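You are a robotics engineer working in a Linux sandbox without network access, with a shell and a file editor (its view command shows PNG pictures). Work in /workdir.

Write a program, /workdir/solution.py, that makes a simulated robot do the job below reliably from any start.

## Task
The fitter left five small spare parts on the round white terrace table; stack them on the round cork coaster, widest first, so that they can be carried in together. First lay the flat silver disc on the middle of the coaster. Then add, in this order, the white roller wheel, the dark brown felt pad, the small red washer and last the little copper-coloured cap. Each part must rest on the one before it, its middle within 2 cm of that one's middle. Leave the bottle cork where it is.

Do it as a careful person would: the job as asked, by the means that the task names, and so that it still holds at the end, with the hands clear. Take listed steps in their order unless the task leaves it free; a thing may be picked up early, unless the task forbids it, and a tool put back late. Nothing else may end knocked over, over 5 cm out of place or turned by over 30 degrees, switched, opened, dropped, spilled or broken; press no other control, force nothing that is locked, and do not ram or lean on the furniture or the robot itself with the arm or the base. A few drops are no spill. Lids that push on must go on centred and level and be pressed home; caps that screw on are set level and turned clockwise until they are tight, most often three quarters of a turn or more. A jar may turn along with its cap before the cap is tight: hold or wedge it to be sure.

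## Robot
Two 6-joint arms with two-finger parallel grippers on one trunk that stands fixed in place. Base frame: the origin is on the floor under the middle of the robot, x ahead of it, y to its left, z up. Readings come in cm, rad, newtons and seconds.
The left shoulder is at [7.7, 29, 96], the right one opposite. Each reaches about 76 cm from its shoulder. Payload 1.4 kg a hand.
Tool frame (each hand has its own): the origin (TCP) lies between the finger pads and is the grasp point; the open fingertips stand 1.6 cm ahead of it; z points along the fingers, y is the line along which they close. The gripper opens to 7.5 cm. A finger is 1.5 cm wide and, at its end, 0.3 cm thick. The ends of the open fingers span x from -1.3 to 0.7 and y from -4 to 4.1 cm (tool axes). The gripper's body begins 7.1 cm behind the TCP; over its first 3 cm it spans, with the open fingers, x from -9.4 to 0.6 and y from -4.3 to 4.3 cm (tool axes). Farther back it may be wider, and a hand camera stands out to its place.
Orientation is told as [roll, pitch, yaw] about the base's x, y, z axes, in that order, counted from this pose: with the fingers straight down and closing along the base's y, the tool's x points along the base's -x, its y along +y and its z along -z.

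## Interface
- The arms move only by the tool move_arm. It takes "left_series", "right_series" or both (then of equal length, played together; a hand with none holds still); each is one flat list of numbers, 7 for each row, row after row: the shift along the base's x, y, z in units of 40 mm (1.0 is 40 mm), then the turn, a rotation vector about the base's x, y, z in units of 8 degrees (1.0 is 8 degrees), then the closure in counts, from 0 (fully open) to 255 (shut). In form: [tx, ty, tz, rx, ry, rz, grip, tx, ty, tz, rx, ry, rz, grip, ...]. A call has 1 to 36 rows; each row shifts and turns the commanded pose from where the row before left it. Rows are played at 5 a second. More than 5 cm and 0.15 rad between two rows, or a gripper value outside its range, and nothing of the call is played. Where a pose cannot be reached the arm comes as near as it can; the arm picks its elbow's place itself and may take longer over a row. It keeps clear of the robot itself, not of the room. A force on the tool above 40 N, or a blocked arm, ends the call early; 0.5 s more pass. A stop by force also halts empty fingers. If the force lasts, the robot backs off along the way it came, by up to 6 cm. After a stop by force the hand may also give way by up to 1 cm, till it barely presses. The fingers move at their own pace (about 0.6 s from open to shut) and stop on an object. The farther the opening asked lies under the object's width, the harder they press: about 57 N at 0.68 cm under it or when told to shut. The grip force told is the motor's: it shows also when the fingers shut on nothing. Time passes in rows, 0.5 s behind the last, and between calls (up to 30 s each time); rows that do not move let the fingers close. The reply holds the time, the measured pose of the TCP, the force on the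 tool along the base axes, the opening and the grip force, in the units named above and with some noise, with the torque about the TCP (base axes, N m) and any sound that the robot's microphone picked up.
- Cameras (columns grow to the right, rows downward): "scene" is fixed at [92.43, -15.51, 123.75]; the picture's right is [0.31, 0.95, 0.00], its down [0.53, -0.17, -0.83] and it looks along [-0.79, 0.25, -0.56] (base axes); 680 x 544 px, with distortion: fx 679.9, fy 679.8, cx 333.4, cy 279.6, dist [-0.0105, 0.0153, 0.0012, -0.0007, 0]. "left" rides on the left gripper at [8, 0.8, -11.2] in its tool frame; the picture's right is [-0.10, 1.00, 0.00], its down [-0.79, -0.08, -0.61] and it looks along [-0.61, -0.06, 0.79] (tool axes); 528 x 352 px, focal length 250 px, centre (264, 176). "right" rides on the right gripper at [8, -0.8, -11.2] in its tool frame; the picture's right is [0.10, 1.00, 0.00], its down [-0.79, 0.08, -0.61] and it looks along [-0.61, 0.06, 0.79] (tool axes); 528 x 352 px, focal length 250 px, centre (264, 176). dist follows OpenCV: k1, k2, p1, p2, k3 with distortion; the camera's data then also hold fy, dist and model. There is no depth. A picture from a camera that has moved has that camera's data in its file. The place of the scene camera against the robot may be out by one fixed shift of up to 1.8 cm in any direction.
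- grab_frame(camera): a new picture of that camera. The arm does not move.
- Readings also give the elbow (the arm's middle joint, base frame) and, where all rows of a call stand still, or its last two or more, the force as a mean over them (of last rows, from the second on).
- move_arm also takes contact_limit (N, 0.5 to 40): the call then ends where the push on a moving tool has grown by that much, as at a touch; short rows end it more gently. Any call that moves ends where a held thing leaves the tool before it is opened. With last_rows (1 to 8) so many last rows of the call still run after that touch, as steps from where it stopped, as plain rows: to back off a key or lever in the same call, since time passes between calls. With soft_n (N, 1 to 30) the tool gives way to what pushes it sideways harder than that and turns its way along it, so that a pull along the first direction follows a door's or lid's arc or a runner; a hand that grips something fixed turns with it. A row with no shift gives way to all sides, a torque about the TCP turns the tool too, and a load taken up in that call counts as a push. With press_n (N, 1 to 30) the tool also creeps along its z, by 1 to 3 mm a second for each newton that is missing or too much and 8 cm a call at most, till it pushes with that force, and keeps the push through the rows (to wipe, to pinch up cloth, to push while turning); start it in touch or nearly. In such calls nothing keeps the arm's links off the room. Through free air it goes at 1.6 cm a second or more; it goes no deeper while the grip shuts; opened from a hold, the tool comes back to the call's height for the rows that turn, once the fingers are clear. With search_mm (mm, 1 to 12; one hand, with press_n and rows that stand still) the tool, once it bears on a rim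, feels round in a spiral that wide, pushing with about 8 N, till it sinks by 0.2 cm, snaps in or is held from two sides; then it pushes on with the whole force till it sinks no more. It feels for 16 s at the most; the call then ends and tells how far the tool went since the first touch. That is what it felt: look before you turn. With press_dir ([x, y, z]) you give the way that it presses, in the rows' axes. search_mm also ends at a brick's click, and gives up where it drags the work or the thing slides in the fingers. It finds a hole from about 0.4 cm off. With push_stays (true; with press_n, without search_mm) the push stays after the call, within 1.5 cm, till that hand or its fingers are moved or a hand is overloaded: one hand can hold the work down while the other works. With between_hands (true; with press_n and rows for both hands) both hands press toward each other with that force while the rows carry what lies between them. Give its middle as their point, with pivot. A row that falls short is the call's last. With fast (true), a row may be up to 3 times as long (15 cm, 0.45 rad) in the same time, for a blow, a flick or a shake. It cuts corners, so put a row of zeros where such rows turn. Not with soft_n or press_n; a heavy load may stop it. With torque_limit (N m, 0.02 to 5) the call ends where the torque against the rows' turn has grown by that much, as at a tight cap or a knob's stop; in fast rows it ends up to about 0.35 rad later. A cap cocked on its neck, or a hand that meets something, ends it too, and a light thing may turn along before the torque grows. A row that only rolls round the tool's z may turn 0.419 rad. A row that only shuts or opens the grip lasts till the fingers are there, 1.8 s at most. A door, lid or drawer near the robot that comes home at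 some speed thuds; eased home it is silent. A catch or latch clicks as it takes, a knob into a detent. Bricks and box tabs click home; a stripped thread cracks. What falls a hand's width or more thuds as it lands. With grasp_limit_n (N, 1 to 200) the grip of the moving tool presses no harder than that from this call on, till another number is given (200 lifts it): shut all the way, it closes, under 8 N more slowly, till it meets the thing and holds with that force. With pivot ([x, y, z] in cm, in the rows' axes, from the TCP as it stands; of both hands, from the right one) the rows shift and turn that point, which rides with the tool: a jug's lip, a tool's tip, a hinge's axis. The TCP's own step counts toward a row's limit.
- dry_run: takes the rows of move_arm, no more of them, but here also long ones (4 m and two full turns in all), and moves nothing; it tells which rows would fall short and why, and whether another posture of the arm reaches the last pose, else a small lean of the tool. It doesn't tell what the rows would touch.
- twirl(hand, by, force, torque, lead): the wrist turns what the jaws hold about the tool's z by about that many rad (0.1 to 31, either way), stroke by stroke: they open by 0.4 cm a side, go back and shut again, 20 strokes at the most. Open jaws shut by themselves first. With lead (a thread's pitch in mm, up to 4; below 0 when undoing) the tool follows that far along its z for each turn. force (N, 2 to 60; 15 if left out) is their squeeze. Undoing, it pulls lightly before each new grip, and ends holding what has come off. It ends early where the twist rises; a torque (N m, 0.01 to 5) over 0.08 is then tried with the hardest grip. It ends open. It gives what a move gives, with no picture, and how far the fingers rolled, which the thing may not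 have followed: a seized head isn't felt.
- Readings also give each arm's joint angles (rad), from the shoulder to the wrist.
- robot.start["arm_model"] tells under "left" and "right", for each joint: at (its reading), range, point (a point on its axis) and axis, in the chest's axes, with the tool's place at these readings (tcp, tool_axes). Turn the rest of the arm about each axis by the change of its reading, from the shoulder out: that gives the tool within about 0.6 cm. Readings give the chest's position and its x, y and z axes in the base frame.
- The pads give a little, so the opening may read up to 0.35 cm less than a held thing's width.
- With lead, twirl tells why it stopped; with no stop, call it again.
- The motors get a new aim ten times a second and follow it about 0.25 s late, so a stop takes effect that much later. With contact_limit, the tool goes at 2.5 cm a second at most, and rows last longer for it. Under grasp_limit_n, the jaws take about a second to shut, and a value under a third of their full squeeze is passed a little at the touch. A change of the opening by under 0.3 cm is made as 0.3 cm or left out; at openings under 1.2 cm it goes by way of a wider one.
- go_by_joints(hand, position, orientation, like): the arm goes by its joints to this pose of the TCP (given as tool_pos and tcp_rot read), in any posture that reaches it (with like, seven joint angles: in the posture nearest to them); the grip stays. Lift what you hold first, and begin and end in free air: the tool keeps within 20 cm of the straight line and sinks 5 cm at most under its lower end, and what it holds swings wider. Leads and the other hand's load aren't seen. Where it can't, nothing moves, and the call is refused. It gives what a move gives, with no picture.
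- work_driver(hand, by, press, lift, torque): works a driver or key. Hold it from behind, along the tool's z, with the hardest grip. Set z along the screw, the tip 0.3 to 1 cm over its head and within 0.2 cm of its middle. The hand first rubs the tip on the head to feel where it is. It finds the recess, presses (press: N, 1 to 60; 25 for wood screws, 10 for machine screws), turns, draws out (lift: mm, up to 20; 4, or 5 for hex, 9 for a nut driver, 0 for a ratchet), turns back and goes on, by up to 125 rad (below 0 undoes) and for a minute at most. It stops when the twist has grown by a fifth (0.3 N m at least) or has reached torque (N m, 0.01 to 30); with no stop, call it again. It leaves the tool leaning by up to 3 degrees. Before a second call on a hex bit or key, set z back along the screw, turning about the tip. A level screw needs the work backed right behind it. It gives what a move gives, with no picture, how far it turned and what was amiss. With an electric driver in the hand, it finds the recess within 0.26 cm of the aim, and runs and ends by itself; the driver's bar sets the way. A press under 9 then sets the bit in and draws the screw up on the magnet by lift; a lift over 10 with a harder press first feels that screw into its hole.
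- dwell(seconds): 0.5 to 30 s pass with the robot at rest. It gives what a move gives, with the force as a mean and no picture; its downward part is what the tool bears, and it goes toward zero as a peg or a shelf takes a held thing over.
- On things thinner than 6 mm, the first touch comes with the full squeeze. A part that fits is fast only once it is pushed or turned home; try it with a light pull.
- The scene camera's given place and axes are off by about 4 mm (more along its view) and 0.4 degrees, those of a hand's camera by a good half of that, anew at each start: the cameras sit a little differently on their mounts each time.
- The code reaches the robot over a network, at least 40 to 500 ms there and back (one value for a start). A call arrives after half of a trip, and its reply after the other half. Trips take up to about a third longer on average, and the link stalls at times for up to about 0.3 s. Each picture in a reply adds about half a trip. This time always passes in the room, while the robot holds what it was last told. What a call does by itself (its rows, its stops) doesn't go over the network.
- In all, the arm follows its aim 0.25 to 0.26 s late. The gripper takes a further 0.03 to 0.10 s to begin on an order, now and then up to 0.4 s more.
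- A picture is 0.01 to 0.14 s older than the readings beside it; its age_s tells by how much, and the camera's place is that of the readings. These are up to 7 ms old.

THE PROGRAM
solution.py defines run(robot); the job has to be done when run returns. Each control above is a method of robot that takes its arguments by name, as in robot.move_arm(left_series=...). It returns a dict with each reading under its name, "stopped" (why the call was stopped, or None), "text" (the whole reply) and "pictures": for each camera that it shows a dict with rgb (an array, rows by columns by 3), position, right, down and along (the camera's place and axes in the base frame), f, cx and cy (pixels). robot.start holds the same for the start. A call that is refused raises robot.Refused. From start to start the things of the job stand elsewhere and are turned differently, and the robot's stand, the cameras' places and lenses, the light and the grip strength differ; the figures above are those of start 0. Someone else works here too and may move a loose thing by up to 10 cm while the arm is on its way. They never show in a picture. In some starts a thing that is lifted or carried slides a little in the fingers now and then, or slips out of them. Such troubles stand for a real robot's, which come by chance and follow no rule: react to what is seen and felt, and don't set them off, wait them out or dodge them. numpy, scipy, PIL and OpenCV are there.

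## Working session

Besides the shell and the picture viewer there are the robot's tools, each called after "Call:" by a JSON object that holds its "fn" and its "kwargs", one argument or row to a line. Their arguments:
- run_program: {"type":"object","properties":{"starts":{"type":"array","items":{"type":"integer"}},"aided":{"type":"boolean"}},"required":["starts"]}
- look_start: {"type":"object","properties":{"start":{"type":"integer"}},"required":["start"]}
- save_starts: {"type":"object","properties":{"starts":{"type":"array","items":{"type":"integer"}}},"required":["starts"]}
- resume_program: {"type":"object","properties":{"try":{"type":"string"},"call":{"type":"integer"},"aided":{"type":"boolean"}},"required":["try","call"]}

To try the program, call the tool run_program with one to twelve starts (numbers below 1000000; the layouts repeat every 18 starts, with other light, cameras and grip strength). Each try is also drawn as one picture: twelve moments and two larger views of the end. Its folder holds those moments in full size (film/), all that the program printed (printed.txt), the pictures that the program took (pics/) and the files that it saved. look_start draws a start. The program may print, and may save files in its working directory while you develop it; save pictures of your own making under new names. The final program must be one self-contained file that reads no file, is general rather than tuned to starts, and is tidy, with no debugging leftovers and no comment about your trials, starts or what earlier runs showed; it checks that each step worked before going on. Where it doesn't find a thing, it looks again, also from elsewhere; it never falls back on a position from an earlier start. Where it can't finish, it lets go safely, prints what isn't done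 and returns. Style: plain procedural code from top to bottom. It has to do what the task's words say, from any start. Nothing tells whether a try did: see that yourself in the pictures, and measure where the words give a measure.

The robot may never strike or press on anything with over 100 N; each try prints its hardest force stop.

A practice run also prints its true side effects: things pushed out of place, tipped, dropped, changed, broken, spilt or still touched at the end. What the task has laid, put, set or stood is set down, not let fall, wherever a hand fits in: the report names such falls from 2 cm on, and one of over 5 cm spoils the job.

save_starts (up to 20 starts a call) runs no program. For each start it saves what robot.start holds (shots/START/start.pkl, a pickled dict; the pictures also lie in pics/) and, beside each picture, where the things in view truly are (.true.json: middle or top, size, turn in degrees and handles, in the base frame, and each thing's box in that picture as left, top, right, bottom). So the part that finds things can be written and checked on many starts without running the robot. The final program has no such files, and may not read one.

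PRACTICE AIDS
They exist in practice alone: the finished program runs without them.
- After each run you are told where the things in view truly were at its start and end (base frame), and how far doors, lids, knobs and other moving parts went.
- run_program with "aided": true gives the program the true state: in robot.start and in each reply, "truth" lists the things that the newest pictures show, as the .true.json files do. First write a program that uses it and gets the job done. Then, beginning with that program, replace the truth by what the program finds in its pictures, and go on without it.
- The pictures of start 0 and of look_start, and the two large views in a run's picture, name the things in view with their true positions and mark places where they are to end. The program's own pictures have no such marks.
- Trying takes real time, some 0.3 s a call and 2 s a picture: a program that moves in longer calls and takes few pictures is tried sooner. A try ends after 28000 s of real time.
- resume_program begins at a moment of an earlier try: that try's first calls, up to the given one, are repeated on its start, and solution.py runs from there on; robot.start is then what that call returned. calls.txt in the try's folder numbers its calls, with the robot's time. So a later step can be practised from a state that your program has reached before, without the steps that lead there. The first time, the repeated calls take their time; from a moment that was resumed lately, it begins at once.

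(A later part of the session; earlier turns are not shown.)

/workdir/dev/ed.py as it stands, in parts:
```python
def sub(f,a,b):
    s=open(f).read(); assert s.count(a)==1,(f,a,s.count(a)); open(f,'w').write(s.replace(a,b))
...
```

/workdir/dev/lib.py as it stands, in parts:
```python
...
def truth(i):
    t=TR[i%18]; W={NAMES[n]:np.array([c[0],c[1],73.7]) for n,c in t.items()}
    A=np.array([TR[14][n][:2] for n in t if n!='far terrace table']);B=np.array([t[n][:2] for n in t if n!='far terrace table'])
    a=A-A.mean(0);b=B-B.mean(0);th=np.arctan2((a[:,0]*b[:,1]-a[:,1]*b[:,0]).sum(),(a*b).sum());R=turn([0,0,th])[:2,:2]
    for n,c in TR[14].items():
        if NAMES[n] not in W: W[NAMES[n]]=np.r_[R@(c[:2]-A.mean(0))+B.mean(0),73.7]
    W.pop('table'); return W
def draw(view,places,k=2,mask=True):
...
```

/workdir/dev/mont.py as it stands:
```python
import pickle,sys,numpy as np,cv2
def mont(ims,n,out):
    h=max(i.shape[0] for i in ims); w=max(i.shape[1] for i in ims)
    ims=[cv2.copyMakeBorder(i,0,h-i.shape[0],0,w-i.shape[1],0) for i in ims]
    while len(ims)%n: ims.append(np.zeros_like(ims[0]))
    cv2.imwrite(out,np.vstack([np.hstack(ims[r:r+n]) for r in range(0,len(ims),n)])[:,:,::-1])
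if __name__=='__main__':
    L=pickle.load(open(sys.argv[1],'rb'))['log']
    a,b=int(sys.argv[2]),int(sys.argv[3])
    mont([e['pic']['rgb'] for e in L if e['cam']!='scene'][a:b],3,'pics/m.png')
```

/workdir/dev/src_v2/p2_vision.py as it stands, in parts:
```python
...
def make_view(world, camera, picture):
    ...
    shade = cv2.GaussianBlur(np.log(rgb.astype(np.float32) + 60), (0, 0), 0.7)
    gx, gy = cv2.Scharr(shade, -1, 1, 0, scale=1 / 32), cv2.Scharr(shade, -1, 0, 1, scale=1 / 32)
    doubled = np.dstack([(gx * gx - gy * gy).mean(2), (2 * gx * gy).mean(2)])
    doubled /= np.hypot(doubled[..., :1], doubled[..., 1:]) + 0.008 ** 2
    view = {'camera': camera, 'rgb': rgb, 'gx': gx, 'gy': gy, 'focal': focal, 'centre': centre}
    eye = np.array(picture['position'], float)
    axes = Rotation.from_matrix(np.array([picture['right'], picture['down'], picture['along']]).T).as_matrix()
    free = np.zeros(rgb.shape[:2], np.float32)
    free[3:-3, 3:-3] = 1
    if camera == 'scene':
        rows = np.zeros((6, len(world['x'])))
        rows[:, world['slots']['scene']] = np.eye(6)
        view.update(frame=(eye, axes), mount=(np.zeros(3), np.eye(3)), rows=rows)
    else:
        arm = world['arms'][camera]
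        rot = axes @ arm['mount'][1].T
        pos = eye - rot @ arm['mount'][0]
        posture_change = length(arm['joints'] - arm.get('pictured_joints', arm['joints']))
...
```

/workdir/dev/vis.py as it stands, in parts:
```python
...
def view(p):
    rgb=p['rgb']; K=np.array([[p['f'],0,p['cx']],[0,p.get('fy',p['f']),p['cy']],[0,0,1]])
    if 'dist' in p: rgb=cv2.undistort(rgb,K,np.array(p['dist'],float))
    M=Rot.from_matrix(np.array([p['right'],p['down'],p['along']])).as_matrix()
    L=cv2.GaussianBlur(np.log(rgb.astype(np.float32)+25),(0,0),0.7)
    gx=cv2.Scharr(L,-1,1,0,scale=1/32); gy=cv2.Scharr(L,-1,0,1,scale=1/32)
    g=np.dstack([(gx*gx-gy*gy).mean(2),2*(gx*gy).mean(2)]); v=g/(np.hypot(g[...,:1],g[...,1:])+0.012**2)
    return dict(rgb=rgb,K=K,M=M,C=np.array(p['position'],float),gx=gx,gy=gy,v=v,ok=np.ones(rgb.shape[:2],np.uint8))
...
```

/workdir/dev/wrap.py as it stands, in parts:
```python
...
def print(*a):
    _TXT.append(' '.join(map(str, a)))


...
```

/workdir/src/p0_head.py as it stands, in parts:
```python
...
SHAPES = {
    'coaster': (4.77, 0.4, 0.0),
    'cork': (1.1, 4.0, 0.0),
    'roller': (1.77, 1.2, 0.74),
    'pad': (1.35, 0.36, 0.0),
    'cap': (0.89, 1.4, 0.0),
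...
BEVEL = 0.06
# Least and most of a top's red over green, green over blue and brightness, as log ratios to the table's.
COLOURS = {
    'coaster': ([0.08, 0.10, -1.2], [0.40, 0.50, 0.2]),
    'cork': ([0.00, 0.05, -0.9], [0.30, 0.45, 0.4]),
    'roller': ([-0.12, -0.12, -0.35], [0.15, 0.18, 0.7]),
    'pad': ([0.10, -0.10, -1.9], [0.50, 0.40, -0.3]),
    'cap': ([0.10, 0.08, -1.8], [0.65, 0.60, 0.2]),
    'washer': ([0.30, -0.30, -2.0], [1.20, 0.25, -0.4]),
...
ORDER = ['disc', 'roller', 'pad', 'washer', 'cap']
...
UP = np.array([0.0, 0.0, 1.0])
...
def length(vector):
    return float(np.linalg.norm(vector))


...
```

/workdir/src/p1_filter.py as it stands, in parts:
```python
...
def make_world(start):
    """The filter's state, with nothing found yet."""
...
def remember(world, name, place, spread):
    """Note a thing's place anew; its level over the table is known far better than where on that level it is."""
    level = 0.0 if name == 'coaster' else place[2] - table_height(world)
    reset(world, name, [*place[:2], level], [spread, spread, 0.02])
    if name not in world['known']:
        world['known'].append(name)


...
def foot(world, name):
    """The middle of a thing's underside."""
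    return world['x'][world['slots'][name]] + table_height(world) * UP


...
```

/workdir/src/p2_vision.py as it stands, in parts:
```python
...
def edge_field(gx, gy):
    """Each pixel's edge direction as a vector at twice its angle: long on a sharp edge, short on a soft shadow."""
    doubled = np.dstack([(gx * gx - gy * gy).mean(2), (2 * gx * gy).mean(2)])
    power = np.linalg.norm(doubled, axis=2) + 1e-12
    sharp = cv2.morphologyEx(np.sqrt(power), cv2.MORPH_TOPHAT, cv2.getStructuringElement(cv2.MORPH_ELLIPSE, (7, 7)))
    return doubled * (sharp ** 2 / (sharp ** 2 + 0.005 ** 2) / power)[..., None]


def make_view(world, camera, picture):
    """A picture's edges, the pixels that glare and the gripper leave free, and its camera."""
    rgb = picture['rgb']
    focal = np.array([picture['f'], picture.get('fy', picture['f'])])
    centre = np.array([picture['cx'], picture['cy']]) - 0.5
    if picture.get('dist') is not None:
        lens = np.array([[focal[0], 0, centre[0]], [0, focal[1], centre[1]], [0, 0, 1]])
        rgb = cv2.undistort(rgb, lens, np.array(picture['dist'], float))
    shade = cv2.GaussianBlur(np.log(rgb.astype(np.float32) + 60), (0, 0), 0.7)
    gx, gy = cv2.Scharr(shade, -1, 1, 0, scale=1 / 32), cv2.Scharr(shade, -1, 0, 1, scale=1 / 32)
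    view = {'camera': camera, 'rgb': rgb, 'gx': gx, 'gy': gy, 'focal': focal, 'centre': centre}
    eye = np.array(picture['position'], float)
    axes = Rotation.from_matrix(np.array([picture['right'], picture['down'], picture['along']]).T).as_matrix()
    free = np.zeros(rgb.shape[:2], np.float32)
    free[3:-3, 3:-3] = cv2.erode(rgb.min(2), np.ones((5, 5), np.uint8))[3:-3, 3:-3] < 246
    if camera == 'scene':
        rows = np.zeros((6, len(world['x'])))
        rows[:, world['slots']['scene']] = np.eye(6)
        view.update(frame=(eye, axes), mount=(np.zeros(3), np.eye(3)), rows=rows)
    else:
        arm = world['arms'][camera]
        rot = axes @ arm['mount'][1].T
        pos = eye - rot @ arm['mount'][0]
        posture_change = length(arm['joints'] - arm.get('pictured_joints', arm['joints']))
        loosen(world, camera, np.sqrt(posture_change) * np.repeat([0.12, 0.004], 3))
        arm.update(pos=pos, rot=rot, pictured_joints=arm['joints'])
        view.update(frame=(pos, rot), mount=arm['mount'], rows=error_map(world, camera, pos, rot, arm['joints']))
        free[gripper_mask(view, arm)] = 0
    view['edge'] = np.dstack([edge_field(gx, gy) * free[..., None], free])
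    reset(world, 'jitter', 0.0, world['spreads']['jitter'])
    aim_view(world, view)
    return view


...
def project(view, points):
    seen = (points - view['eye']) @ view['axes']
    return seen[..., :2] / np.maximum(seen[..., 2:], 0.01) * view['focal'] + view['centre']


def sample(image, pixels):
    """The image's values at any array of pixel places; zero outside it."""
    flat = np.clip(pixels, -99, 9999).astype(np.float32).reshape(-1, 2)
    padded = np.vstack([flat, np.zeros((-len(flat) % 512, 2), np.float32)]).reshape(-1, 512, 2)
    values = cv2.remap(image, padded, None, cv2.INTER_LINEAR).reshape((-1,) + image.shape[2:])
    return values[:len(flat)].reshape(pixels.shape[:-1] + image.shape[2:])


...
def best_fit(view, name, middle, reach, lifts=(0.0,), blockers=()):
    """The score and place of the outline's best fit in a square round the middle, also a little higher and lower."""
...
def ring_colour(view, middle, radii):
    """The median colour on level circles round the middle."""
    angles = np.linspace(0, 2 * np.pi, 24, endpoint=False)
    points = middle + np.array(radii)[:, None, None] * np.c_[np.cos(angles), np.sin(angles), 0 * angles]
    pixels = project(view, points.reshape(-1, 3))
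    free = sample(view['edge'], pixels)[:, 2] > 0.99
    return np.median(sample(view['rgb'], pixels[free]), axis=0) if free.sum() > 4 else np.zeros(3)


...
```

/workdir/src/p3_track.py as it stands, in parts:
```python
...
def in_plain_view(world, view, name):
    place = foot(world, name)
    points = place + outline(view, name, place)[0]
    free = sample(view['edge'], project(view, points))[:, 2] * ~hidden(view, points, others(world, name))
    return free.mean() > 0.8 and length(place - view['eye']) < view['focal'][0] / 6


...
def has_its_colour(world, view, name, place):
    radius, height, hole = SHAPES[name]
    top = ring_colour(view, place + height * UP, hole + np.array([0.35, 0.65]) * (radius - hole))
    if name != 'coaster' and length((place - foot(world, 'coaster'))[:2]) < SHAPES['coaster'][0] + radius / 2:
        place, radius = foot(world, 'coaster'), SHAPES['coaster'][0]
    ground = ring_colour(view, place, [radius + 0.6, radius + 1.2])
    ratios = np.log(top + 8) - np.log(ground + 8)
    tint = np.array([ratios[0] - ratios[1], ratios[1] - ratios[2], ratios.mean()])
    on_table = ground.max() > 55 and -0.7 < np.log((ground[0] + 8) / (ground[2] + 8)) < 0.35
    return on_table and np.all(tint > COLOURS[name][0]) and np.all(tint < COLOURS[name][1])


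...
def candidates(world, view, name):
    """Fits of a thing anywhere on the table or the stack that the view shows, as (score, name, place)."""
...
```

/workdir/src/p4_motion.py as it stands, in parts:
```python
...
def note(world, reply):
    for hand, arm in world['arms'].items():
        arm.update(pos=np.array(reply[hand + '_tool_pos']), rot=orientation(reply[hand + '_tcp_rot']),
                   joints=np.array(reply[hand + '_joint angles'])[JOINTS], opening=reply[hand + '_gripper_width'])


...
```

```bash
cd /workdir && cat src/p5_plan.py src/p6_job.py; cat dev/wrap.py dev/build.sh
```

```text
# ---------------------------------------------------------------- planning a grasp

def held_place(world, grasp):
    """Where the foot of the grasped part is, or would be, with the hand as it stands."""
    pos, rot = tool_pose(world, grasp['hand'])
    return pos + rot @ grasp['point']


def pose_at(grasp, place):
    """The tool's pose that has the grasped part's foot at this place."""
    rot = leaning(grasp['heading'], grasp['tilt'])
    return place - rot @ grasp['point'], rot


def grasp_point(name, tilt):
    """A part's foot in the tool frame: thin parts lie level with the fingertips, and all on the fingers' middle line."""
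    height = SHAPES[name][1]
    under_tips = 0.3 if height > 1 else 0.0
    ahead = 0.33 * np.cos(tilt) + (0.7 * (height - under_tips) - 0.33 * np.sin(tilt)) * np.tan(0.3 - tilt)
    return np.array([0.65, 0, 1.6]) + leaning(0, tilt).T @ [ahead, 0, -under_tips]


def clearance(world, name, pos, rot, opening):
    """The least gap between the fingers or the hand's camera and the things that stand higher than the part's foot."""
    finger = np.array([[0.5, 0.1, 1.3], [0, 0.1, 1.3], [-1.3, 0.2, -0.3], [0.5, 0.6, -0.3], [-2.8, 0.4, -2.3], [0.5, 1.1, -2.3]])
    finger[:, 1] += opening / 2
    points = pos + np.vstack([finger, finger * [1, -1, 1], [8.6, 0, -12]]) @ rot.T
    radii = np.r_[[0.3] * 12, 2.3]
    gaps = [5.0]
    for other, base in others(world, name):
        radius, height, _ = SHAPES[other]
        if base[2] + height > foot(world, name)[2] + 0.1:
            beside = np.linalg.norm((points - base)[:, :2], axis=1) - radius
            gaps.append(np.min(np.maximum(beside, points[:, 2] - base[2] - height) - radii))
    return min(gaps)


def strain(world, hand, pos, rot):
    """A cost for a tool pose that grows as the elbow straightens."""
    joints, reached = inverse(world['arms'][hand], *reading_for(world, hand, pos, rot))
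    return 0.5 * max(0.0, 1.1 - joints[2]) if reached else np.inf


def grasp_options(world, name):
    """Grasps with their costs: the more upright, the clearer of other things and the less like one that failed, the better."""
    place = foot(world, name)
    failed = earlier_grasps(world, name, place)
    options = []
    for hand in HANDS:
        for swing in np.radians([0, 15, -15, 30, -30, 45, -45, 60, -60, 80, -80]):
            heading = bearing(world, hand, place) + swing
            repeats = sum(grasp['hand'] == hand and abs(grasp['swing'] - swing) < 0.4 for grasp in failed)
            for tilt in np.radians(np.arange(0, 52, 3)):
                grasp = {'name': name, 'hand': hand, 'origin': place, 'swing': swing, 'heading': heading, 'tilt': tilt,
                         'point': grasp_point(name, tilt), 'opening': 2 * SHAPES[name][0] + 1.7}
                gap = clearance(world, name, *pose_at(grasp, place), grasp['opening'])
                cost = tilt ** 2 + 0.2 * swing ** 2 + max(0.0, 0.8 - gap) + 0.2 * repeats
                options.append((cost + 0.02 * world['arms'][hand]['parked'], grasp))
    return options


def choose_grasp(world, name):
    """The best of the grasps that reach both the part and the stack."""
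    goal = top_of(world, world['stack'][-1])
    best, least, at_goal = None, np.inf, {}
    for cost, grasp in sorted(grasp_options(world, name), key=lambda option: option[0]):
        hand, tilt = grasp['hand'], grasp['tilt']
        if (hand, tilt) not in at_goal and cost < least:
            at_goal[hand, tilt] = strain(world, hand, *pose_at(dict(grasp, heading=bearing(world, hand, goal)), goal))
        if cost < least and cost + at_goal[hand, tilt] < least:
            cost += max(at_goal[hand, tilt], strain(world, hand, *pose_at(grasp, grasp['origin'])))
            if cost < least:
                best, least = grasp, cost
    if best is None:
        raise Setback(f'the {name} is out of reach')
    return best


# ---------------------------------------------------------------- the steps of the job

def look_from_above(robot, world, hand, spot, *wanted):
    """Look at the table from high over a spot, with the other arm out of the way; returns what was seen."""
    park(robot, world, HANDS[hand == 'left'])
    arm_foot, heading = world['arms'][hand]['points'][0][:2], bearing(world, hand, spot)
    away = np.clip(length(spot[:2] - arm_foot) - 6, 25, 44)
    pos = np.r_[arm_foot + away * np.array([np.cos(heading), np.sin(heading)]), table_height(world) + 16]
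    set_opening(world, hand, FULL_OPENING)
    travel(robot, world, hand, pos, leaning(heading, 0.1))
    return look(robot, world, hand, *wanted)['seen']


def find(robot, world, *names):
    """Look for things with the scene camera, and then with the hands from one viewpoint after another."""
    if set(names) <= set(world['known']):
        return
    for hand in HANDS:
        park(robot, world, hand)
    look(robot, world, 'scene', 'coaster', *ORDER)
    for hand, side in (('right', -1), ('left', 1)):
        for x, y in ((42, 0), (55, 15), (42, 28), (28, 12)):
            if not set(names) <= set(world['known']):
                look_from_above(robot, world, hand, np.array([x, side * y, 0.0]), *names)
    for name in names:
        if name not in world['known']:
            world['tried'].clear()
            raise Setback(f'the {name} is not to be seen')


def off_centre(world, name, below):
    """How far a part lies off the middle of another's top; endless if it is not at that height."""
    miss = foot(world, name) - top_of(world, below)
    return length(miss[:2]) if abs(miss[2]) < 0.25 else np.inf


def check_part(robot, world, grasp):
    """Look at the loose part close up; it has to be about where it was thought to be."""
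    name = grasp['name']
    expected = foot(world, name)
    if name not in look(robot, world, grasp['hand'], name)['seen']:
        forget(world, name)
        raise Setback(f'the {name} is not where it was')
    if length(foot(world, name) - expected) > 1.5:
        raise Setback(f'the {name} has moved')


def holds(world, grasp):
    return world['arms'][grasp['hand']]['opening'] > 0.2


def check_hold(robot, world, grasp, *wanted):
    """Look at the held part and note if it has slid in the fingers; returns what else was seen."""
    name = grasp['name']
    if not holds(world, grasp):
        raise Setback(f'the {name} has slipped out')
    view = look(robot, world, grasp['hand'], *wanted)
    expected = held_place(world, grasp)
    near, far = best_fit(view, name, expected, 0.15), best_fit(view, name, expected, 1.0)
    score, place = far if far[0] > near[0] + 0.2 else near
    if score > 0.5:
        sight = (expected - view['eye']) / length(expected - view['eye'])
        slide = place - expected - sight * (sight @ (place - expected))
        grasp['point'] = grasp['point'] + tool_pose(world, grasp['hand'])[1].T @ slide
    return view['seen']


def aim(world, grasp):
    """Where the grasp's point is bound for: the loose part, the top of the stack, or back where the part lay."""
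    if not world['held']:
        return foot(world, grasp['name'])
    return top_of(world, grasp['onto']) if grasp['onto'] else grasp['origin']


def aim_miss(world, grasp):
    """How far the grasp's point is beside its aim, and how far above it."""
    miss = held_place(world, grasp) - aim(world, grasp)
    return length(miss[:2]), miss[2]


def step_to(robot, world, grasp, gap):
    """Move the grasp's point to this height over its aim; returns whether the tool failed to sink as asked."""
    before = aim_miss(world, grasp)[1]
    move(robot, world, grasp['hand'], [pose_at(grasp, aim(world, grasp) + gap * UP)], pace=1.0)
    return before - gap > 0.15 and before - aim_miss(world, grasp)[1] < 0.07


def close_in(robot, world, grasp, last_gap):
    """Come down on the aim in ever shorter steps, with a look at every second, and no lower than the aim is good for."""
    check = check_hold if world['held'] else check_part
    arm, stalled = world['arms'][grasp['hand']], False
    for step in range(16):
        beside, gap = aim_miss(world, grasp)
        if beside < 0.22 + 0.01 * step and (gap < last_gap + 0.1 or stalled and gap < last_gap + 0.3):
            return
        if stalled and arm['pos'][2] - arm['command'][0][2] > MOST_LAG:
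            if world['held'] and beside < 0.5:
                return
            break
        stalled = step_to(robot, world, grasp, max(last_gap, 0.5 * gap - 0.05, min(beside, 0.8) * (beside > 0.25)))
        if step % 2:
            check(robot, world, grasp)
    raise Setback(f"the hand does not come to rest where the {grasp['name']} is to be held")


def approach(robot, world, name):
    """Choose a grasp and bring its hand over the part.  A hand's first looks teach the filter its errors."""
    grasp = choose_grasp(world, name)
    while 'pictured_joints' not in world['arms'][grasp['hand']]:
        look_from_above(robot, world, grasp['hand'], foot(world, 'coaster'))
        look_from_above(robot, world, grasp['hand'], foot(world, name), name)
        grasp = choose_grasp(world, name)
    world['tried'].append(grasp)
    park(robot, world, HANDS[grasp['hand'] == 'left'])
    set_opening(world, grasp['hand'], FULL_OPENING)
    travel(robot, world, grasp['hand'], *pose_at(grasp, foot(world, name) + 6 * UP))
    check_part(robot, world, grasp)
    return grasp


def pick(robot, world, grasp):
    """Take the part by its rim; round a thin one the fingertips first go down till they touch."""
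    name, hand = grasp['name'], grasp['hand']
    set_opening(world, hand, grasp['opening'])
    step_to(robot, world, grasp, 2.2)
    check_part(robot, world, grasp)
    by_touch = SHAPES[name][1] < 1 and not on_stack(world, foot(world, name))
    close_in(robot, world, grasp, 0.2 if by_touch else 0.03)
    for _ in range(3 * by_touch):
        if step_to(robot, world, grasp, min(aim_miss(world, grasp)[1] - 0.2, -0.1)) and aim_miss(world, grasp)[1] < 0.2:
            break
    relax(robot, world, hand)
    check_part(robot, world, grasp)
    if aim_miss(world, grasp)[0] > 0.45:
        raise Setback(f'the {name} is not between the fingertips')
    work_fingers(robot, world, hand, 0, 5, grasp_limit_n=GRIP_FORCE)
    if abs(world['arms'][hand]['opening'] - 2 * SHAPES[name][0] + 0.1) > 0.45:
        let_go(robot, world, grasp)
        raise Setback(f'the fingers missed the {name}')
    grasp['origin'] = foot(world, name)
    miss = (grasp['origin'] - held_place(world, grasp)) * [1, 1, not by_touch]
    grasp['point'] = grasp['point'] + tool_pose(world, hand)[1].T @ miss * [1, 0, 1]
    world['held'] = grasp
    forget(world, name)
    lift(robot, world, hand, 1.6)
    check_hold(robot, world, grasp)


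def carry(robot, world, grasp, onto):
    """Carry the held part, no higher than need be, to just over a thing's top or, with none, over where it lay."""
    hand = grasp['hand']
    grasp['onto'] = onto
    start, end = held_place(world, grasp), aim(world, grasp) + 1.3 * UP
    path = np.linspace(start[:2], end[:2], 30)
    for other, base in others(world, grasp['name']):
        if np.linalg.norm(path - base[:2], axis=1).min() < SHAPES[other][0] + 5:
            end[2] = max(end[2], base[2] + SHAPES[other][1] + 1.3)
    risen = pose_at(grasp, np.r_[start[:2], max(start[2], end[2] - 0.3)])
    grasp['heading'] = bearing(world, hand, end) + (0 if onto else grasp['swing'])
    move(robot, world, hand, [risen, pose_at(grasp, end)], pace=2.0)


def bring_over_stack(robot, world, grasp):
    """Carry the held part over the stack, whose top has to be seen there; one that is gone counts as not stacked."""
    below = world['stack'][-1]
    for _ in range(3):
        carry(robot, world, grasp, below)
        seen = below in check_hold(robot, world, grasp, 'coaster') or below in look(robot, world, 'scene', 'coaster')['seen']
        if seen and aim_miss(world, grasp)[0] < 1.5:
            return
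        if not seen:
            lift(robot, world, grasp['hand'], 1.0)
            if below not in check_hold(robot, world, grasp, 'coaster'):
                break
    forget(world, below)
    if below != 'coaster':
        world['stack'].pop()
    raise Setback(f'the {below} is not where it was')


def let_go(robot, world, grasp):
    """Open the fingers just clear of the part and lift the hand."""
    work_fingers(robot, world, grasp['hand'], 2 * SHAPES[grasp['name']][0] + 1.0, 2)
    world['held'] = None
    lift(robot, world, grasp['hand'], 3.0)


def set_down(robot, world, grasp):
    """Lower the held part onto its aim, let go, and see where it has come to lie."""
    close_in(robot, world, grasp, 0.08)
    relax(robot, world, grasp['hand'])
    if aim_miss(world, grasp)[0] > 0.5:
        close_in(robot, world, grasp, 0.08)
    place = np.r_[held_place(world, grasp)[:2], aim(world, grasp)[2]]
    let_go(robot, world, grasp)
    remember(world, grasp['name'], place, 0.25)
    for name in world['stack'][1:]:
        loosen(world, name, [0.05, 0.05])
    check_part(robot, world, grasp)


def clear_hands(robot, world):
    """After a setback: lay back a part that is still held, lift a hand that is low, and look for a part that fell."""
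    grasp = world['held']
    if grasp and holds(world, grasp):
        carry(robot, world, grasp, None)
        set_down(robot, world, grasp)
    for hand in HANDS:
        if tool_pose(world, hand)[0][2] < table_height(world) + TRAVEL_HEIGHT - 1:
            relax(robot, world, hand)
            lift(robot, world, hand, 3.0)
    if world['held']:
        world['held'] = None
        work_fingers(robot, world, grasp['hand'], FULL_OPENING, 3)
        look(robot, world, grasp['hand'], grasp['name'])


def count_as_stacked(world, name):
    below = world['stack'][-1]
    if off_centre(world, name, below) > MOST_OFF_CENTRE:
        raise Setback(f'the {name} does not lie on the middle of the {below}')
    world['stack'].append(name)


def stack_next(robot, world):
    name, below = ORDER[len(world['stack']) - 1], world['stack'][-1]
    find(robot, world, 'coaster', name)
    grasp = approach(robot, world, name)
    if off_centre(world, name, below) > MOST_OFF_CENTRE:
        pick(robot, world, grasp)
        bring_over_stack(robot, world, grasp)
        set_down(robot, world, grasp)
    count_as_stacked(world, name)


def check_stack(robot, world):
    """With the hands parked, the last part must not show anywhere but on the stack."""
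    for hand in HANDS:
        park(robot, world, hand)
    top = world['stack'].pop()
    look(robot, world, 'scene')
    count_as_stacked(world, top)


def run(robot):
    world = make_world(robot.start)
    note(world, robot.start)
    for _ in range(ATTEMPTS):
        try:
            clear_hands(robot, world)
            while len(world['stack']) <= len(ORDER):
                stack_next(robot, world)
            check_stack(robot, world)
            break
        except (Setback, robot.Refused) as setback:
            print('Setback:', setback)
    try:
        clear_hands(robot, world)
        for hand in HANDS:
            park(robot, world, hand)
    except (Setback, robot.Refused) as setback:
        print('The hands are not clear:', setback)
    left = ORDER[len(world['stack']) - 1:]
    print('Not stacked: ' + ', '.join(left) if left else 'All five parts are stacked on the coaster.')


# ======== DEV RECORDER ========
import pickle as _pk, time as _tm
_LOG = []
_W = {}
_NAMES = {'shower screen': 'disc', 'cork coaster': 'coaster', 'door roller': 'roller', 'felt pad': 'pad', 'tap washer': 'washer', 'pipe cap': 'cap', 'cork': 'cork'}
np.set_printoptions(precision=2, suppress=True, linewidth=220)


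_TXT = []
_print = print
def print(*a):
    _TXT.append(' '.join(map(str, a)))


class _Rec:
    def __init__(s, robot):
        s.robot, s.start, s.Refused, s.n, s.t = robot, robot.start, robot.Refused, 0, 0

    def __getattr__(s, name):
        f = getattr(s.robot, name)

        def call(**k):
            r = f(**k)
            s.n += 1
            s.t = r.get('time', s.t)
            _LOG.append((name, k, r))
            if r.get('stopped'):
                print('   STOP #%d' % s.n, r['stopped'])
            return r
        return call


def _state(world, hand):
    pos, rot = tool_pose(world, hand)
    tip = pos + rot @ [0.65, 0, 1.6]
    arm = world['arms'][hand]
    r = [x[2] for x in _LOG if x[0] == 'move_arm'][-1]
    return 'tip %s h %.2f roll %.1f tilt %.1f | read z %.2f w %.2f F %s g %.0f' % (tip[:2], tip[2] - table_height(world), np.degrees(rot[2, 1]), np.degrees(-rot[2, 0]), arm['pos'][2], arm['opening'], np.round(r[hand + '_ft_force']), r[hand + '_gripper_force'])


def _miss(world, g):
    tgt = top_of(world, world['stack'][-1]) if world['held'] and g.get('onto', 1) else g['origin'] if world['held'] else foot(world, g['name'])
    across = tool_pose(world, g['hand'])[1][:, 1]
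    m = tgt - held_place(world, g)
    return np.array([m @ np.cross(across, UP), m @ across, m[2]])


_play = play
def play(robot, world, hand, steps, **o):
    p0 = world['arms'][hand]['pos'].copy()
    try:
        _play(robot, world, hand, steps, **o)
    finally:
        g = _W.get('grasp'); txt = ''
        if g and g['hand'] == hand:
            m = _miss(world, g)
            if np.abs(m).max() < 8: txt = ' miss %s' % m[:3]
        print('#%d %.0fs %s cmd %s got %s %s%s' % (robot.n, robot.t, hand[0], np.sum(steps, 0)[:3], world['arms'][hand]['pos'] - p0, _state(world, hand), txt))


_look = look
def look(robot, world, camera, *wanted):
    t = _tm.process_time()
    v = _look(robot, world, camera, *wanted)
    txt = ' '.join('%s%s %.2f' % ('' if n in v['seen'] else '-', n, best_fit(v, n, foot(world, n), 0.1, (0.,), others(world, n))[0]) for n in world['known'] if n in v['seen'] or in_plain_view(world, v, n))
    g = _W.get('grasp')
    if g and g['hand'] == camera:
        txt += ' | h %.2f roll %.1f miss %s' % ((tool_pose(world, camera)[0] + tool_pose(world, camera)[1] @ [0.65, 0, 1.6])[2] - table_height(world), np.degrees(tool_pose(world, camera)[1][2, 1]), _miss(world, g))
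        if world['held']:
            e = held_place(world, g); sc, pl = best_fit(v, g['name'], e, 0.9)
            txt += ' held %.2f %s near %.2f' % (sc, pl - e, best_fit(v, g['name'], e, 0.15)[0])
            if length(pl - e) > 0.3 or sc < 0.6: print('#%d SLID? %s %.2f %s near %.2f' % (robot.n, g['name'], sc, pl - e, best_fit(v, g['name'], e, 0.15)[0]))
    print('#%d   look %s z %.2f %s (%.1fs)' % (robot.n, camera, table_height(world), txt, _tm.process_time() - t))
    places = {n: foot(world, n) for n in world['known']}
    if world['held']: places[world['held']['name']] = held_place(world, world['held'])
    im = v['rgb'].copy()
    _LOG.append(('view', {'camera': camera, 'n': robot.n, 'eye': v['eye'], 'axes': v['axes'], 'focal': v['focal'], 'centre': v['centre'], 'places': places, 'seen': set(v['seen'])}, None))
    return v


_choose = choose_grasp
def choose_grasp(world, name):
    t = _tm.process_time()
    g = _W['grasp'] = _choose(world, name)
    print('== %s: %s tilt %.0f swing %.0f at %s level %.2f tip_shift %s (%.1fs)' % (name, g['hand'], np.degrees(g['tilt']), np.degrees(g['heading'] - bearing(world, g['hand'], foot(world, name))), foot(world, name), foot(world, name)[2] - table_height(world), world['arms'][g['hand']].get('tip_shift'), _tm.process_time() - t))
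    return g


_next = stack_next
def stack_next(robot, world):
    _W['world'] = world
    _next(robot, world)
    st = world['stack']
    print('** stacked', ' '.join('%s %s' % (b, foot(world, b) - top_of(world, a)) for a, b in zip(st, st[1:])))


_run = run
def run(robot):
    try:
        _run(_Rec(robot))
    finally:
        _print('\n'.join(l for l in _TXT if l.startswith(('Setback', 'The hands', 'Not st', 'All f', '   STOP')) or 'SLID' in l)[-1500:])
        _print([l for l in _TXT if l.startswith('**')][-1:])
        open('trace.txt', 'w').write('\n'.join(_TXT))
        _pk.dump({'start': robot.start, 'log': _LOG}, open('log.pkl', 'wb'))
#!/bin/sh
cd /workdir
if [ "$1" = final ]; then cat src/p*.py > solution.py; else cat src/p*.py dev/wrap.py > solution.py; fi
python3 -c "exec(compile(open('solution.py').read(),'solution.py','exec'))" && wc -l solution.py
```

```bash
cd /workdir && cat dev/ed.py dev/b6.py && python3 - <<'E'
import sys; sys.path.insert(0,'dev')
from ed import *
f='src/p2_vision.py'
sub(f,'''    free[3:-3, 3:-3] = cv2.erode(rgb.min(2), np.ones((5, 5), np.uint8))[3:-3, 3:-3] < 246
''','''    free[3:-3, 3:-3] = 1
''')
sub(f,'''    view['edge'] = np.dstack([edge_field(gx, gy) * free[..., None], free])
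''','''    telling = free * (cv2.erode(rgb.min(2), np.ones((5, 5), np.uint8)) < 246)
    view.update(free=free, edge=np.dstack([edge_field(gx, gy) * telling[..., None], telling]))
''')
sub(f,'''    """A picture's edges, the pixels that glare and the gripper leave free, and its camera."""''','''    """A picture's camera, the pixels that the gripper leaves free, and its edges outside the glare."""''')
sub(f,'''    free = sample(view['edge'], pixels)[:, 2] > 0.99
''','''    free = sample(view['free'], pixels) > 0.99
''')
sub('src/p3_track.py','''sample(view['edge'], project(view, points))[:, 2] * ~hidden''','''sample(view['free'], project(view, points)) * ~hidden''')
E
dev/build.sh; time OMP_NUM_THREADS=1 python3 dev/b6.py | grep -v "missing \(set()\|{'cork'}\) wrong {}"
```

```text
def sub(f,a,b):
    s=open(f).read(); assert s.count(a)==1,(f,a,s.count(a)); open(f,'w').write(s.replace(a,b))
def func(f,name,new):
    """replace a whole top-level function"""
    import re
    s=open(f).read(); m=re.search(r'^def %s\(.*?(?=\n\n\n|\n?\Z)'%name,s,re.S|re.M); assert m,name
    open(f,'w').write(s[:m.start()]+new.strip('\n')+s[m.end():])
from lib import *
import time
from multiprocessing import Pool
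class Fake:
    def __init__(s,p): s.p=p
    def grab_frame(s,camera): return {'pictures':{camera:s.p}}
def one(i):
    cv2.setNumThreads(1)
    s=pickle.load(open(f'shots/{i}/start.pkl','rb')); w=make_world(s); note(w,s); T=truth(i); t=time.time()
    v=look(Fake(s['pictures']['scene']),w,'scene','coaster',*ORDER)
    off=foot(w,'coaster')-T['coaster']
    e={n:length(foot(w,n)-T[n]-off) for n in w['known']}
    print(i,off,'%.0fs'%(time.time()-t),'missing',set(SHAPES)-v['seen'],'wrong',{n:foot(w,n) for n in e if e[n]>1},'max %.2f'%max(e.values()),flush=True)
with Pool(2) as p: R=p.map(one,range(58),1)
1155 solution.py
53 [ 0.9  -0.47 -0.42] 5s missing {'roller'} wrong {'cap': array([ 46.03, -16.94,  73.28])} max 17.44
real	3m9.819s
user	6m2.882s
sys	0m11.432s
```

```bash
cd /workdir && cat dev/d5.py; nproc; ls; ls runs 2>/dev/null | head -50
```

```text
# every part "wanted" in logged views: what would be found if its place were forgotten, and what if it were out of sight
from lib import *
from multiprocessing import Pool
from collections import Counter
def one(run_):
    cv2.setNumThreads(1); R=[]
    D=pickle.load(open(run_,'rb')); s=D['start']; w=make_world(s); note(w,s); L=D['log']; cnt=0
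    for i,(k,a,r) in enumerate(L):
        if k=='move_arm': note(w,r)
        if k=='grab_frame': pic=r['pictures'][a['camera']]
        if k!='view' or 'coaster' not in a['places']: continue
        if '112' in run_ and a['n']>95 or '116' in run_ and 15<a['n']<100: continue
        cam=a['camera']; P=a['places']
        if cam!='scene' and (w['arms'][cam]['pos'][2]<78 or any(length(P[n]-w['arms'][cam]['pos'])<3 and abs(w['arms'][cam]['opening']-2*SHAPES[n][0])<.5 for n in P)): continue
        v=make_view(w,cam,pic); v.update(eye=a['eye'],axes=a['axes'])
        w['x'][0]=P['coaster'][2]; w['known']=[]
        for n in P: remember(w,n,P[n],.1)
        st=['coaster']
        for n in ORDER:
            if n in P and length((P[n]-P[st[-1]])[:2])<1.2 and P[n][2]>P[st[-1]][2]+.2: st.append(n)
            else: break
        for name in ORDER[max(len(st)-2,0):len(st)]:
            if name not in P: continue
            w['stack']=[n for n in st if n!=name]; vis=in_plain_view(w,v,name); forget(w,name)
            C=sorted([(sc,pl) for sc,_,pl in candidates(w,v,name) if not any(overlaps(v,name,pl,*o) for o in others(w,name))],key=lambda c:-c[0])
            true=max([sc for sc,pl in C if length(pl-P[name])<.8],default=0); false=[(sc,pl) for sc,pl in C if length(pl-P[name])>SHAPES[name][0]*2+1]
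            R.append((run_[5:17],a['n'],cam,name,name in st,vis,true,false[0][0] if false else 0,false[0][1]-P['coaster'] if false else None, bool(C) and length(C[0][1]-P[name])))
            remember(w,name,P[name],.1)
    return R
if __name__=='__main__':
    with Pool(2) as p: R=sum(p.map(one,sorted(glob.glob('runs/'+sys.argv[1]+'/log.pkl')),1),[])
    pickle.dump(R,open('dev/d5.pkl','wb'))
    for name in ORDER:
        for st in (False,True):
            for sc in (False,True):
                X=[r for r in R if r[3]==name and r[4]==st and (r[2]=='scene')==sc]; V=[r for r in X if r[5]]
                if X: print(name,'stack' if st else 'table','scene' if sc else 'hand','views',len(X),'plain',len(V),'found',sum(r[6]>0 for r in V),'false',sum(r[7]>0 for r in X),'wrong best',sum(r[9]>.8 for r in X))
    for r in [r for r in R if r[7]>0 or r[9]>.8][:25]: print(*r[:6],'%.2f %.2f'%r[6:8],r[8],'%.1f'%r[9])
2
dev
pics
runs
shots
solution.py
src
start0
002_start0
003_start0
003_start10
003_start15
004_start0
004_start7
007_start0
007_start1
008_start10
008_start15
008_start2
008_start5
009_start100
009_start101
009_start102
009_start103
009_start104
009_start105
010_start106
010_start107
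010_start108
010_start109
010_start110
010_start111
010_start112
010_start113
010_start114
010_start115
010_start116
010_start117
```

```bash
cd /workdir && cat dev/lib.py; cat > dev/e1.py <<'E'
# tints of cap top & side at true places (scene of 58 starts; logged hand views), and of a cap fitted on the roller
from lib import *
def tints(w,v,name,place):
    radius,height,hole=SHAPES[name]
    top=ring_colour(v,place+height*UP,hole+np.array([.35,.65])*(radius-hole))
    low=ring_colour(v,place,hole+np.array([.35,.65])*(radius-hole))
    if length((place-foot(w,'coaster'))[:2])<5.2: place,radius=foot(w,'coaster'),4.77
    g=ring_colour(v,place,[radius+.6,radius+1.2]); o=[]
    for c in (top,low):
        r=np.log(c+8)-np.log(g+8); o+=[r[0]-r[1],r[1]-r[2],r.mean()]
    return o
A=[];B=[];C=[]
for i in range(58):
    s=pickle.load(open(f'shots/{i}/start.pkl','rb')); w=make_world(s); note(w,s); T=truth(i)
    v=make_view(w,'scene',s['pictures']['scene'])
    sc,pl=best_fit(v,'coaster',T['coaster'],3.5); off=pl-T['coaster']; w['x'][0]=pl[2]; remember(w,'coaster',pl,.1)
    sc,pl=best_fit(v,'cap',T['cap']+off,.8); A.append([sc]+tints(w,v,'cap',pl))
    sr,pr=best_fit(v,'roller',T['roller']+off,.8)
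    sc,pl=best_fit(v,'cap',pr,2.); B.append([sc]+tints(w,v,'cap',pl)+[sr,has_its_colour(w,v,'cap',pl)])
for run_ in sorted(glob.glob('runs/0[01][890]*/log.pkl')):
    if '112' in run_: continue
    D=pickle.load(open(run_,'rb')); s=D['start']; w=make_world(s); note(w,s); n=0
    for k,a,r in D['log']:
        if k=='move_arm': note(w,r)
        if k=='grab_frame': pic=r['pictures'][a['camera']]
        if k=='view' and 'cap' in a['seen'] and 'cap' in a['places']:
            n+=1
            if n%2: continue
            v=make_view(w,a['camera'],pic); v.update(eye=a['eye'],axes=a['axes']); P=a['places']; w['x'][0]=P['coaster'][2]; remember(w,'coaster',P['coaster'],.1)
            C.append([best_fit(v,'cap',P['cap'],.1)[0]]+tints(w,v,'cap',P['cap']))
for X in (A,C,B):
    print(len(X)); print(np.percentile(np.array(X,float),[0,2,10,50,90,98,100],axis=0))
print(np.array([[i]+b for i,b in enumerate(B) if b[-1]],float))
E
OMP_NUM_THREADS=1 python3 dev/e1.py
```

```text
import glob,pickle,json,sys
sys.path.insert(0,'/workdir/dev')
for f in sorted(glob.glob('/workdir/src/p*.py')): exec(compile(open(f).read(),f,'exec'))
from mont import mont
np.set_printoptions(precision=2,suppress=True,linewidth=200)
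NAMES={'shower screen':'disc','cork coaster':'coaster','door roller':'roller','felt pad':'pad','tap washer':'washer','pipe cap':'cap','far terrace table':'table','cork':'cork'}
TR=pickle.load(open('/workdir/dev/truth.pkl','rb'))
def truth(i):
    t=TR[i%18]; W={NAMES[n]:np.array([c[0],c[1],73.7]) for n,c in t.items()}
    A=np.array([TR[14][n][:2] for n in t if n!='far terrace table']);B=np.array([t[n][:2] for n in t if n!='far terrace table'])
    a=A-A.mean(0);b=B-B.mean(0);th=np.arctan2((a[:,0]*b[:,1]-a[:,1]*b[:,0]).sum(),(a*b).sum());R=turn([0,0,th])[:2,:2]
    for n,c in TR[14].items():
        if NAMES[n] not in W: W[NAMES[n]]=np.r_[R@(c[:2]-A.mean(0))+B.mean(0),73.7]
    W.pop('table'); return W
def draw(view,places,k=2,mask=True):
    im=cv2.resize(view['rgb'],None,fx=k,fy=k,interpolation=cv2.INTER_CUBIC)
    if mask:
        cs,_=cv2.findContours(cv2.resize((view['edge'][...,2]>.5).astype(np.uint8),None,fx=k,fy=k,interpolation=0),cv2.RETR_LIST,cv2.CHAIN_APPROX_NONE); cv2.drawContours(im,cs,-1,(255,0,255),1)
    for n,b in places.items():
        if (b-view['eye'])@view['axes'][:,2]<3: continue
        P,N=outline(view,n,b)
        for u in project(view,P+b):
            if abs(u).max()<2000: cv2.circle(im,(int((u[0]+.5)*k),int((u[1]+.5)*k)),1 if k>1 else 0,(0,200,0),-1)
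    return im
58
[[ 0.73  0.23  0.2  -1.24  0.32  0.27 -0.95]
 [ 0.8   0.29  0.21 -1.14  0.36  0.27 -0.94]
 [ 0.84  0.33  0.22 -1.02  0.38  0.28 -0.87]
 [ 0.88  0.37  0.27 -0.82  0.42  0.33 -0.74]
 [ 0.92  0.43  0.34 -0.49  0.45  0.37 -0.66]
 [ 0.94  0.47  0.35 -0.3   0.47  0.4  -0.57]
 [ 0.94  0.47  0.35 -0.18  0.47  0.4  -0.27]]
269
[[ 0.   -0.06 -0.05 -3.47 -0.06 -0.04 -3.47]
 [ 0.31 -0.05 -0.03 -3.4  -0.04 -0.02 -3.34]
 [ 0.62  0.23  0.08 -1.06  0.4   0.31 -1.05]
 [ 0.85  0.36  0.25 -0.69  0.46  0.37 -0.84]
 [ 0.9   0.45  0.37 -0.35  0.51  0.45 -0.51]
 [ 0.91  0.49  0.44 -0.18  0.54  0.49 -0.31]
 [ 0.93  0.56  0.51  0.06  0.61  0.53 -0.13]]
58
[[ 0.43 -0.01 -0.03 -1.19 -0.07 -0.05 -0.38  0.51  0.  ]
 [ 0.52  0.02 -0.02 -1.13 -0.06 -0.04 -0.36  0.56  0.  ]
 [ 0.56  0.03  0.03 -1.04 -0.04 -0.02  0.02  0.63  0.  ]
 [ 0.67  0.06  0.08 -0.71 -0.02 -0.    0.16  0.77  0.  ]
 [ 0.75  0.09  0.11 -0.51  0.03  0.04  0.3   0.87  0.  ]
 [ 0.76  0.14  0.16 -0.45  0.05  0.07  0.42  0.9   1.  ]
 [ 0.77  0.16  0.17 -0.41  0.06  0.07  0.53  0.91  1.  ]]
[[13.    0.73  0.12  0.08 -0.93 -0.03 -0.02  0.14  0.8   1.  ]
 [33.    0.62  0.12  0.08 -0.86 -0.02 -0.02  0.18  0.72  1.  ]
 [36.    0.58  0.16  0.17 -0.88 -0.03  0.03  0.29  0.51  1.  ]
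 [53.    0.77  0.14  0.17 -0.95 -0.02  0.02  0.27  0.67  1.  ]]
```

```bash
cd /workdir && cat > dev/e2.py <<'E'
from lib import *
def tints(w,v,name,place):
    radius,height,hole=SHAPES[name]
    c=ring_colour(v,place+height*UP*bool(hole),hole+np.array([.35,.65])*(radius-hole))
    if name!='coaster' and length((place-foot(w,'coaster'))[:2])<4.77+radius/2: place,radius=foot(w,'coaster'),4.77
    g=ring_colour(v,place,[radius+.6,radius+1.2])
    r=np.log(c+8)-np.log(g+8); return [r[0]-r[1],r[1]-r[2],r.mean()]
A={n:[] for n in SHAPES}
for i in range(58):
    s=pickle.load(open(f'shots/{i}/start.pkl','rb')); w=make_world(s); note(w,s); T=truth(i)
    v=make_view(w,'scene',s['pictures']['scene'])
    sc,pl=best_fit(v,'coaster',T['coaster'],3.5); off=pl-T['coaster']; w['x'][0]=pl[2]; remember(w,'coaster',pl,.1)
    for n in SHAPES:
        sc,pl=best_fit(v,n,T[n]+off,.8)
        if sc>.5: A[n].append(tints(w,v,n,pl))
for run_ in sorted(glob.glob('runs/0[01][890]*/log.pkl')):
    if '112' in run_ or '116' in run_: continue
    D=pickle.load(open(run_,'rb')); s=D['start']; w=make_world(s); note(w,s); n=0
    for k,a,r in D['log']:
        if k=='move_arm': note(w,r)
        if k=='grab_frame': pic=r['pictures'][a['camera']]
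        if k=='view':
            v=make_view(w,a['camera'],pic); v.update(eye=a['eye'],axes=a['axes']); P=a['places']; w['x'][0]=P['coaster'][2]; w['known']=[]
            for n in P: remember(w,n,P[n],.1)
            for n in a['seen']:
                if n in P and in_plain_view(w,v,n) and not any(length((P[m]-P[n])[:2])<1 and P[m][2]>P[n][2]+.1 for m in P): A[n].append(tints(w,v,n,P[n]))
for n in A:
    X=np.array(A[n]); print(n,len(X),*np.percentile(X,[0,1,99,100],axis=0),'gate',COLOURS[n],'pass %.3f'%np.mean(np.all((X>COLOURS[n][0])&(X<COLOURS[n][1]),axis=1)))
E
OMP_NUM_THREADS=1 python3 dev/e2.py
```

```text
coaster 134 [ 0.08  0.1  -0.52] [ 0.09  0.12 -0.51] [ 0.25  0.32 -0.16] [ 0.27  0.32 -0.11] gate ([0.08, 0.1, -1.2], [0.4, 0.5, 0.2]) pass 0.985
cork 274 [-0.24 -0.28 -3.11] [-0.04 -0.06 -1.74] [ 0.28  0.33 -0.48] [0.3  0.36 0.  ] gate ([0.0, 0.05, -0.9], [0.3, 0.45, 0.4]) pass 0.328
roller 269 [-0.22 -0.22 -0.63] [-0.18 -0.19 -0.61] [0.02 0.05 0.16] [0.04 0.08 0.32] gate ([-0.12, -0.12, -0.35], [0.15, 0.18, 0.7]) pass 0.903
pad 299 [ 0.08 -0.03 -1.8 ] [ 0.1  -0.01 -1.63] [ 0.37  0.29 -0.51] [ 0.39  0.36 -0.3 ] gate ([0.1, -0.1, -1.9], [0.5, 0.4, -0.3]) pass 0.993
cap 429 [ 0.29  0.2  -1.42] [ 0.33  0.23 -1.22] [ 0.56  0.52 -0.28] [ 0.61  0.55 -0.24] gate ([0.1, 0.08, -1.8], [0.65, 0.6, 0.2]) pass 1.000
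washer 421 [ 0.21 -0.28 -2.15] [ 0.3  -0.23 -2.03] [ 0.82  0.15 -0.49] [ 0.91  0.24 -0.26] gate ([0.3, -0.3, -2.0], [1.2, 0.25, -0.4]) pass 0.974
disc 292 [-0.25 -0.28 -0.7 ] [-0.22 -0.24 -0.64] [0.12 0.12 0.17] [0.13 0.13 0.2 ] gate ([-0.3, -0.35, -1.3], [0.1, 0.12, 0.5]) pass 0.973
```

```bash
cd /workdir && python3 - <<'E'
import sys; sys.path.insert(0,'dev')
from ed import *
f='src/p3_track.py'
sub(f,'''    top = ring_colour(view, place + height * UP, hole + np.array([0.35, 0.65]) * (radius - hole))
''','''    own = ring_colour(view, place + height * UP if hole else place, hole + np.array([0.35, 0.65]) * (radius - hole))
''')
sub(f,'np.log(top + 8)','np.log(own + 8)')
f='src/p0_head.py'
sub(f,"of a top's red","of a thing's red")
sub(f,"([0.08, 0.10, -1.2], [0.40, 0.50, 0.2])","([0.06, 0.07, -1.2], [0.40, 0.50, 0.2])")
sub(f,"([0.00, 0.05, -0.9], [0.30, 0.45, 0.4])","([-0.03, -0.03, -1.9], [0.33, 0.45, 0.2])")
sub(f,"([0.10, 0.08, -1.8], [0.65, 0.60, 0.2])","([0.22, 0.14, -1.8], [0.70, 0.65, 0.1])")
E
dev/build.sh; time OMP_NUM_THREADS=1 python3 dev/b6.py | grep -v "missing \(set()\) wrong {}"
```

```text
1155 solution.py
4 [-0.05 -0.19 -1.12] 9s missing {'cork'} wrong {} max 0.29
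13 [-0.16 -0.11  0.16] 6s missing {'cork'} wrong {} max 0.14
18 [0.47 0.48 0.03] 6s missing {'cork'} wrong {} max 0.22
27 [-0.16  1.13 -0.27] 8s missing {'cork'} wrong {} max 0.20
28 [ 0.52  1.05 -0.31] 9s missing {'cork'} wrong {} max 0.11
33 [0.37 0.32 0.02] 8s missing {'cork'} wrong {} max 0.16
35 [-1.22  0.27 -0.82] 6s missing {'cork'} wrong {} max 0.14
38 [-0.04 -0.78 -0.78] 9s missing {'cork'} wrong {} max 0.13
42 [-0.41 -0.53 -0.69] 9s missing {'cork'} wrong {} max 0.15
43 [-0.06  0.23 -0.31] 6s missing {'cork'} wrong {} max 0.27
44 [ 0.54 -0.4  -1.03] 6s missing {'cork'} wrong {} max 0.18
45 [-0.09  1.28 -0.45] 8s missing {'cork'} wrong {} max 0.14
47 [-1.48  0.34 -1.09] 5s missing {'cork'} wrong {} max 0.15
50 [-0.63  0.61 -0.2 ] 9s missing {'cork'} wrong {} max 0.17
54 [ 0.39  0.7  -1.85] 5s missing {'cork'} wrong {} max 0.28
57 [-0.13  0.67 -0.76] 6s missing {'cork'} wrong {} max 0.18
real	3m5.160s
user	5m54.358s
sys	0m11.361s
```

```bash
cd /workdir && grep -n "^==\|^\*\*" runs/010_start107/trace.txt | cut -c1-220; cat dev/tr.sh; tail -5 runs/010_start107/printed.txt | cut -c1-600; ls runs/010_start107
```

```text
4:== disc: left tilt 15 swing 0 at [45.27 13.51 73.64] level 0.00 tip_shift None (0.2s)
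9:== disc: left tilt 15 swing 0 at [44.24 13.75 73.64] level -0.00 tip_shift [ 0.45 -0.2  -0.17] (0.2s)
39:** stacked disc [-0.15 -0.1   0.  ]
40:== roller: right tilt 12 swing 0 at [ 45.05 -16.54  73.55] level 0.01 tip_shift None (0.1s)
46:== roller: right tilt 9 swing 0 at [ 44.92 -16.61  73.48] level 0.00 tip_shift [ 0.11 -0.05  0.18] (0.1s)
74:** stacked disc [-0.13  0.03  0.04] roller [-0.    0.12  0.01]
75:== pad: right tilt 9 swing 0 at [34.55  9.54 73.58] level 0.00 tip_shift [ 0.11 -0.06  0.18] (0.1s)
102:** stacked disc [-0.12  0.05  0.05] roller [-0.03  0.17  0.04] pad [-0.13 -0.05 -0.  ]
103:== washer: right tilt 9 swing 0 at [ 35.1  -10.47  73.5 ] level 0.01 tip_shift [ 0.14 -0.05  0.12] (0.1s)
129:** stacked disc [-0.1   0.07  0.06] roller [-0.05  0.17  0.02] pad [-0.12 -0.07 -0.  ] washer [-0.5   0.26  0.  ]
130:== cap: right tilt 27 swing 0 at [56.66 -3.89 73.48] level -0.02 tip_shift [ 0.12 -0.05  0.17] (0.9s)
157:** stacked disc [-0.08  0.11  0.06] roller [-0.07  0.14  0.02] pad [ 0.03  0.02 -0.  ] washer [-0.67  0.18  0.01] cap [-0.1 -0.1 -0. ]
#!/bin/sh
# dev/tr.sh RUN from to
awk -v a=$2 -v b=$3 '/^#/{n=substr($1,2)+0} n>=a && n<=b' runs/$1/trace.txt | sed 's/ | read z [0-9.]*//; s/ ([0-9.]*s)//; s/  */ /g; s/\[ /[/g' | cut -c1-200
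All five parts are stacked on the coaster.
['** stacked disc [-0.08  0.11  0.06] roller [-0.07  0.14  0.02] pad [ 0.03  0.02 -0.  ] washer [-0.67  0.18  0.01] cap [-0.1 -0.1 -0. ]']
calls.txt
film
film.png
log.pkl
pics
printed.txt
solution.py
trace.txt
```

```bash
cd /workdir && cat > dev/e3.py <<'E'
from lib import *
ims=[]
for i in [4,13,18,27,28,33,35,38,42,43,44,45,47,50,54,57]:
    s=pickle.load(open(f'shots/{i}/start.pkl','rb')); w=make_world(s); note(w,s); T=truth(i)
    v=make_view(w,'scene',s['pictures']['scene'])
    sc,pl=best_fit(v,'coaster',T['coaster'],3.5); off=pl-T['coaster']; w['x'][0]=pl[2]; remember(w,'coaster',pl,.1)
    sc,pl=best_fit(v,'cork',T['cork']+off,.8)
    C=sorted(candidates(w,v,'cork'),key=lambda c:-c[0])
    print(i,'%.2f'%sc,has_its_colour(w,v,'cork',pl),'dist %.0f'%length(pl-foot(w,'coaster')),[('%.2f'%c[0],round(length(c[2]-pl))) for c in C][:4], 'nearest part %.1f'%min(length(T[n]-T['cork']) for n in ORDER))
    u=project(v,pl+2*UP).astype(int); im=draw(v,{'cork':pl},3); ims.append(cv2.getRectSubPix(im,(240,240),(3.*u[0],3.*u[1])))
cv2.imwrite('pics/m.png',np.vstack([np.hstack(ims[k:k+4]) for k in range(0,16,4)])[...,::-1])
E
OMP_NUM_THREADS=1 python3 dev/e3.py
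```

```text
4 0.00 False dist 18 [] nearest part 15.3
13 0.00 False dist 18 [] nearest part 15.2
18 0.44 False dist 19 [('0.56', 46)] nearest part 15.4
27 0.22 False dist 19 [] nearest part 15.3
28 0.54 False dist 19 [] nearest part 15.3
33 0.00 False dist 18 [] nearest part 15.3
35 0.70 True dist 19 [('0.69', 0), ('0.56', 45)] nearest part 15.3
38 0.00 False dist 18 [] nearest part 15.3
42 0.92 False dist 19 [] nearest part 15.3
43 0.36 False dist 19 [] nearest part 15.3
44 0.51 False dist 19 [] nearest part 15.3
45 0.04 False dist 18 [] nearest part 15.3
47 0.18 False dist 19 [] nearest part 15.3
50 0.87 False dist 19 [] nearest part 15.3
54 0.46 False dist 19 [] nearest part 15.4
57 0.00 False dist 18 [] nearest part 15.3
```

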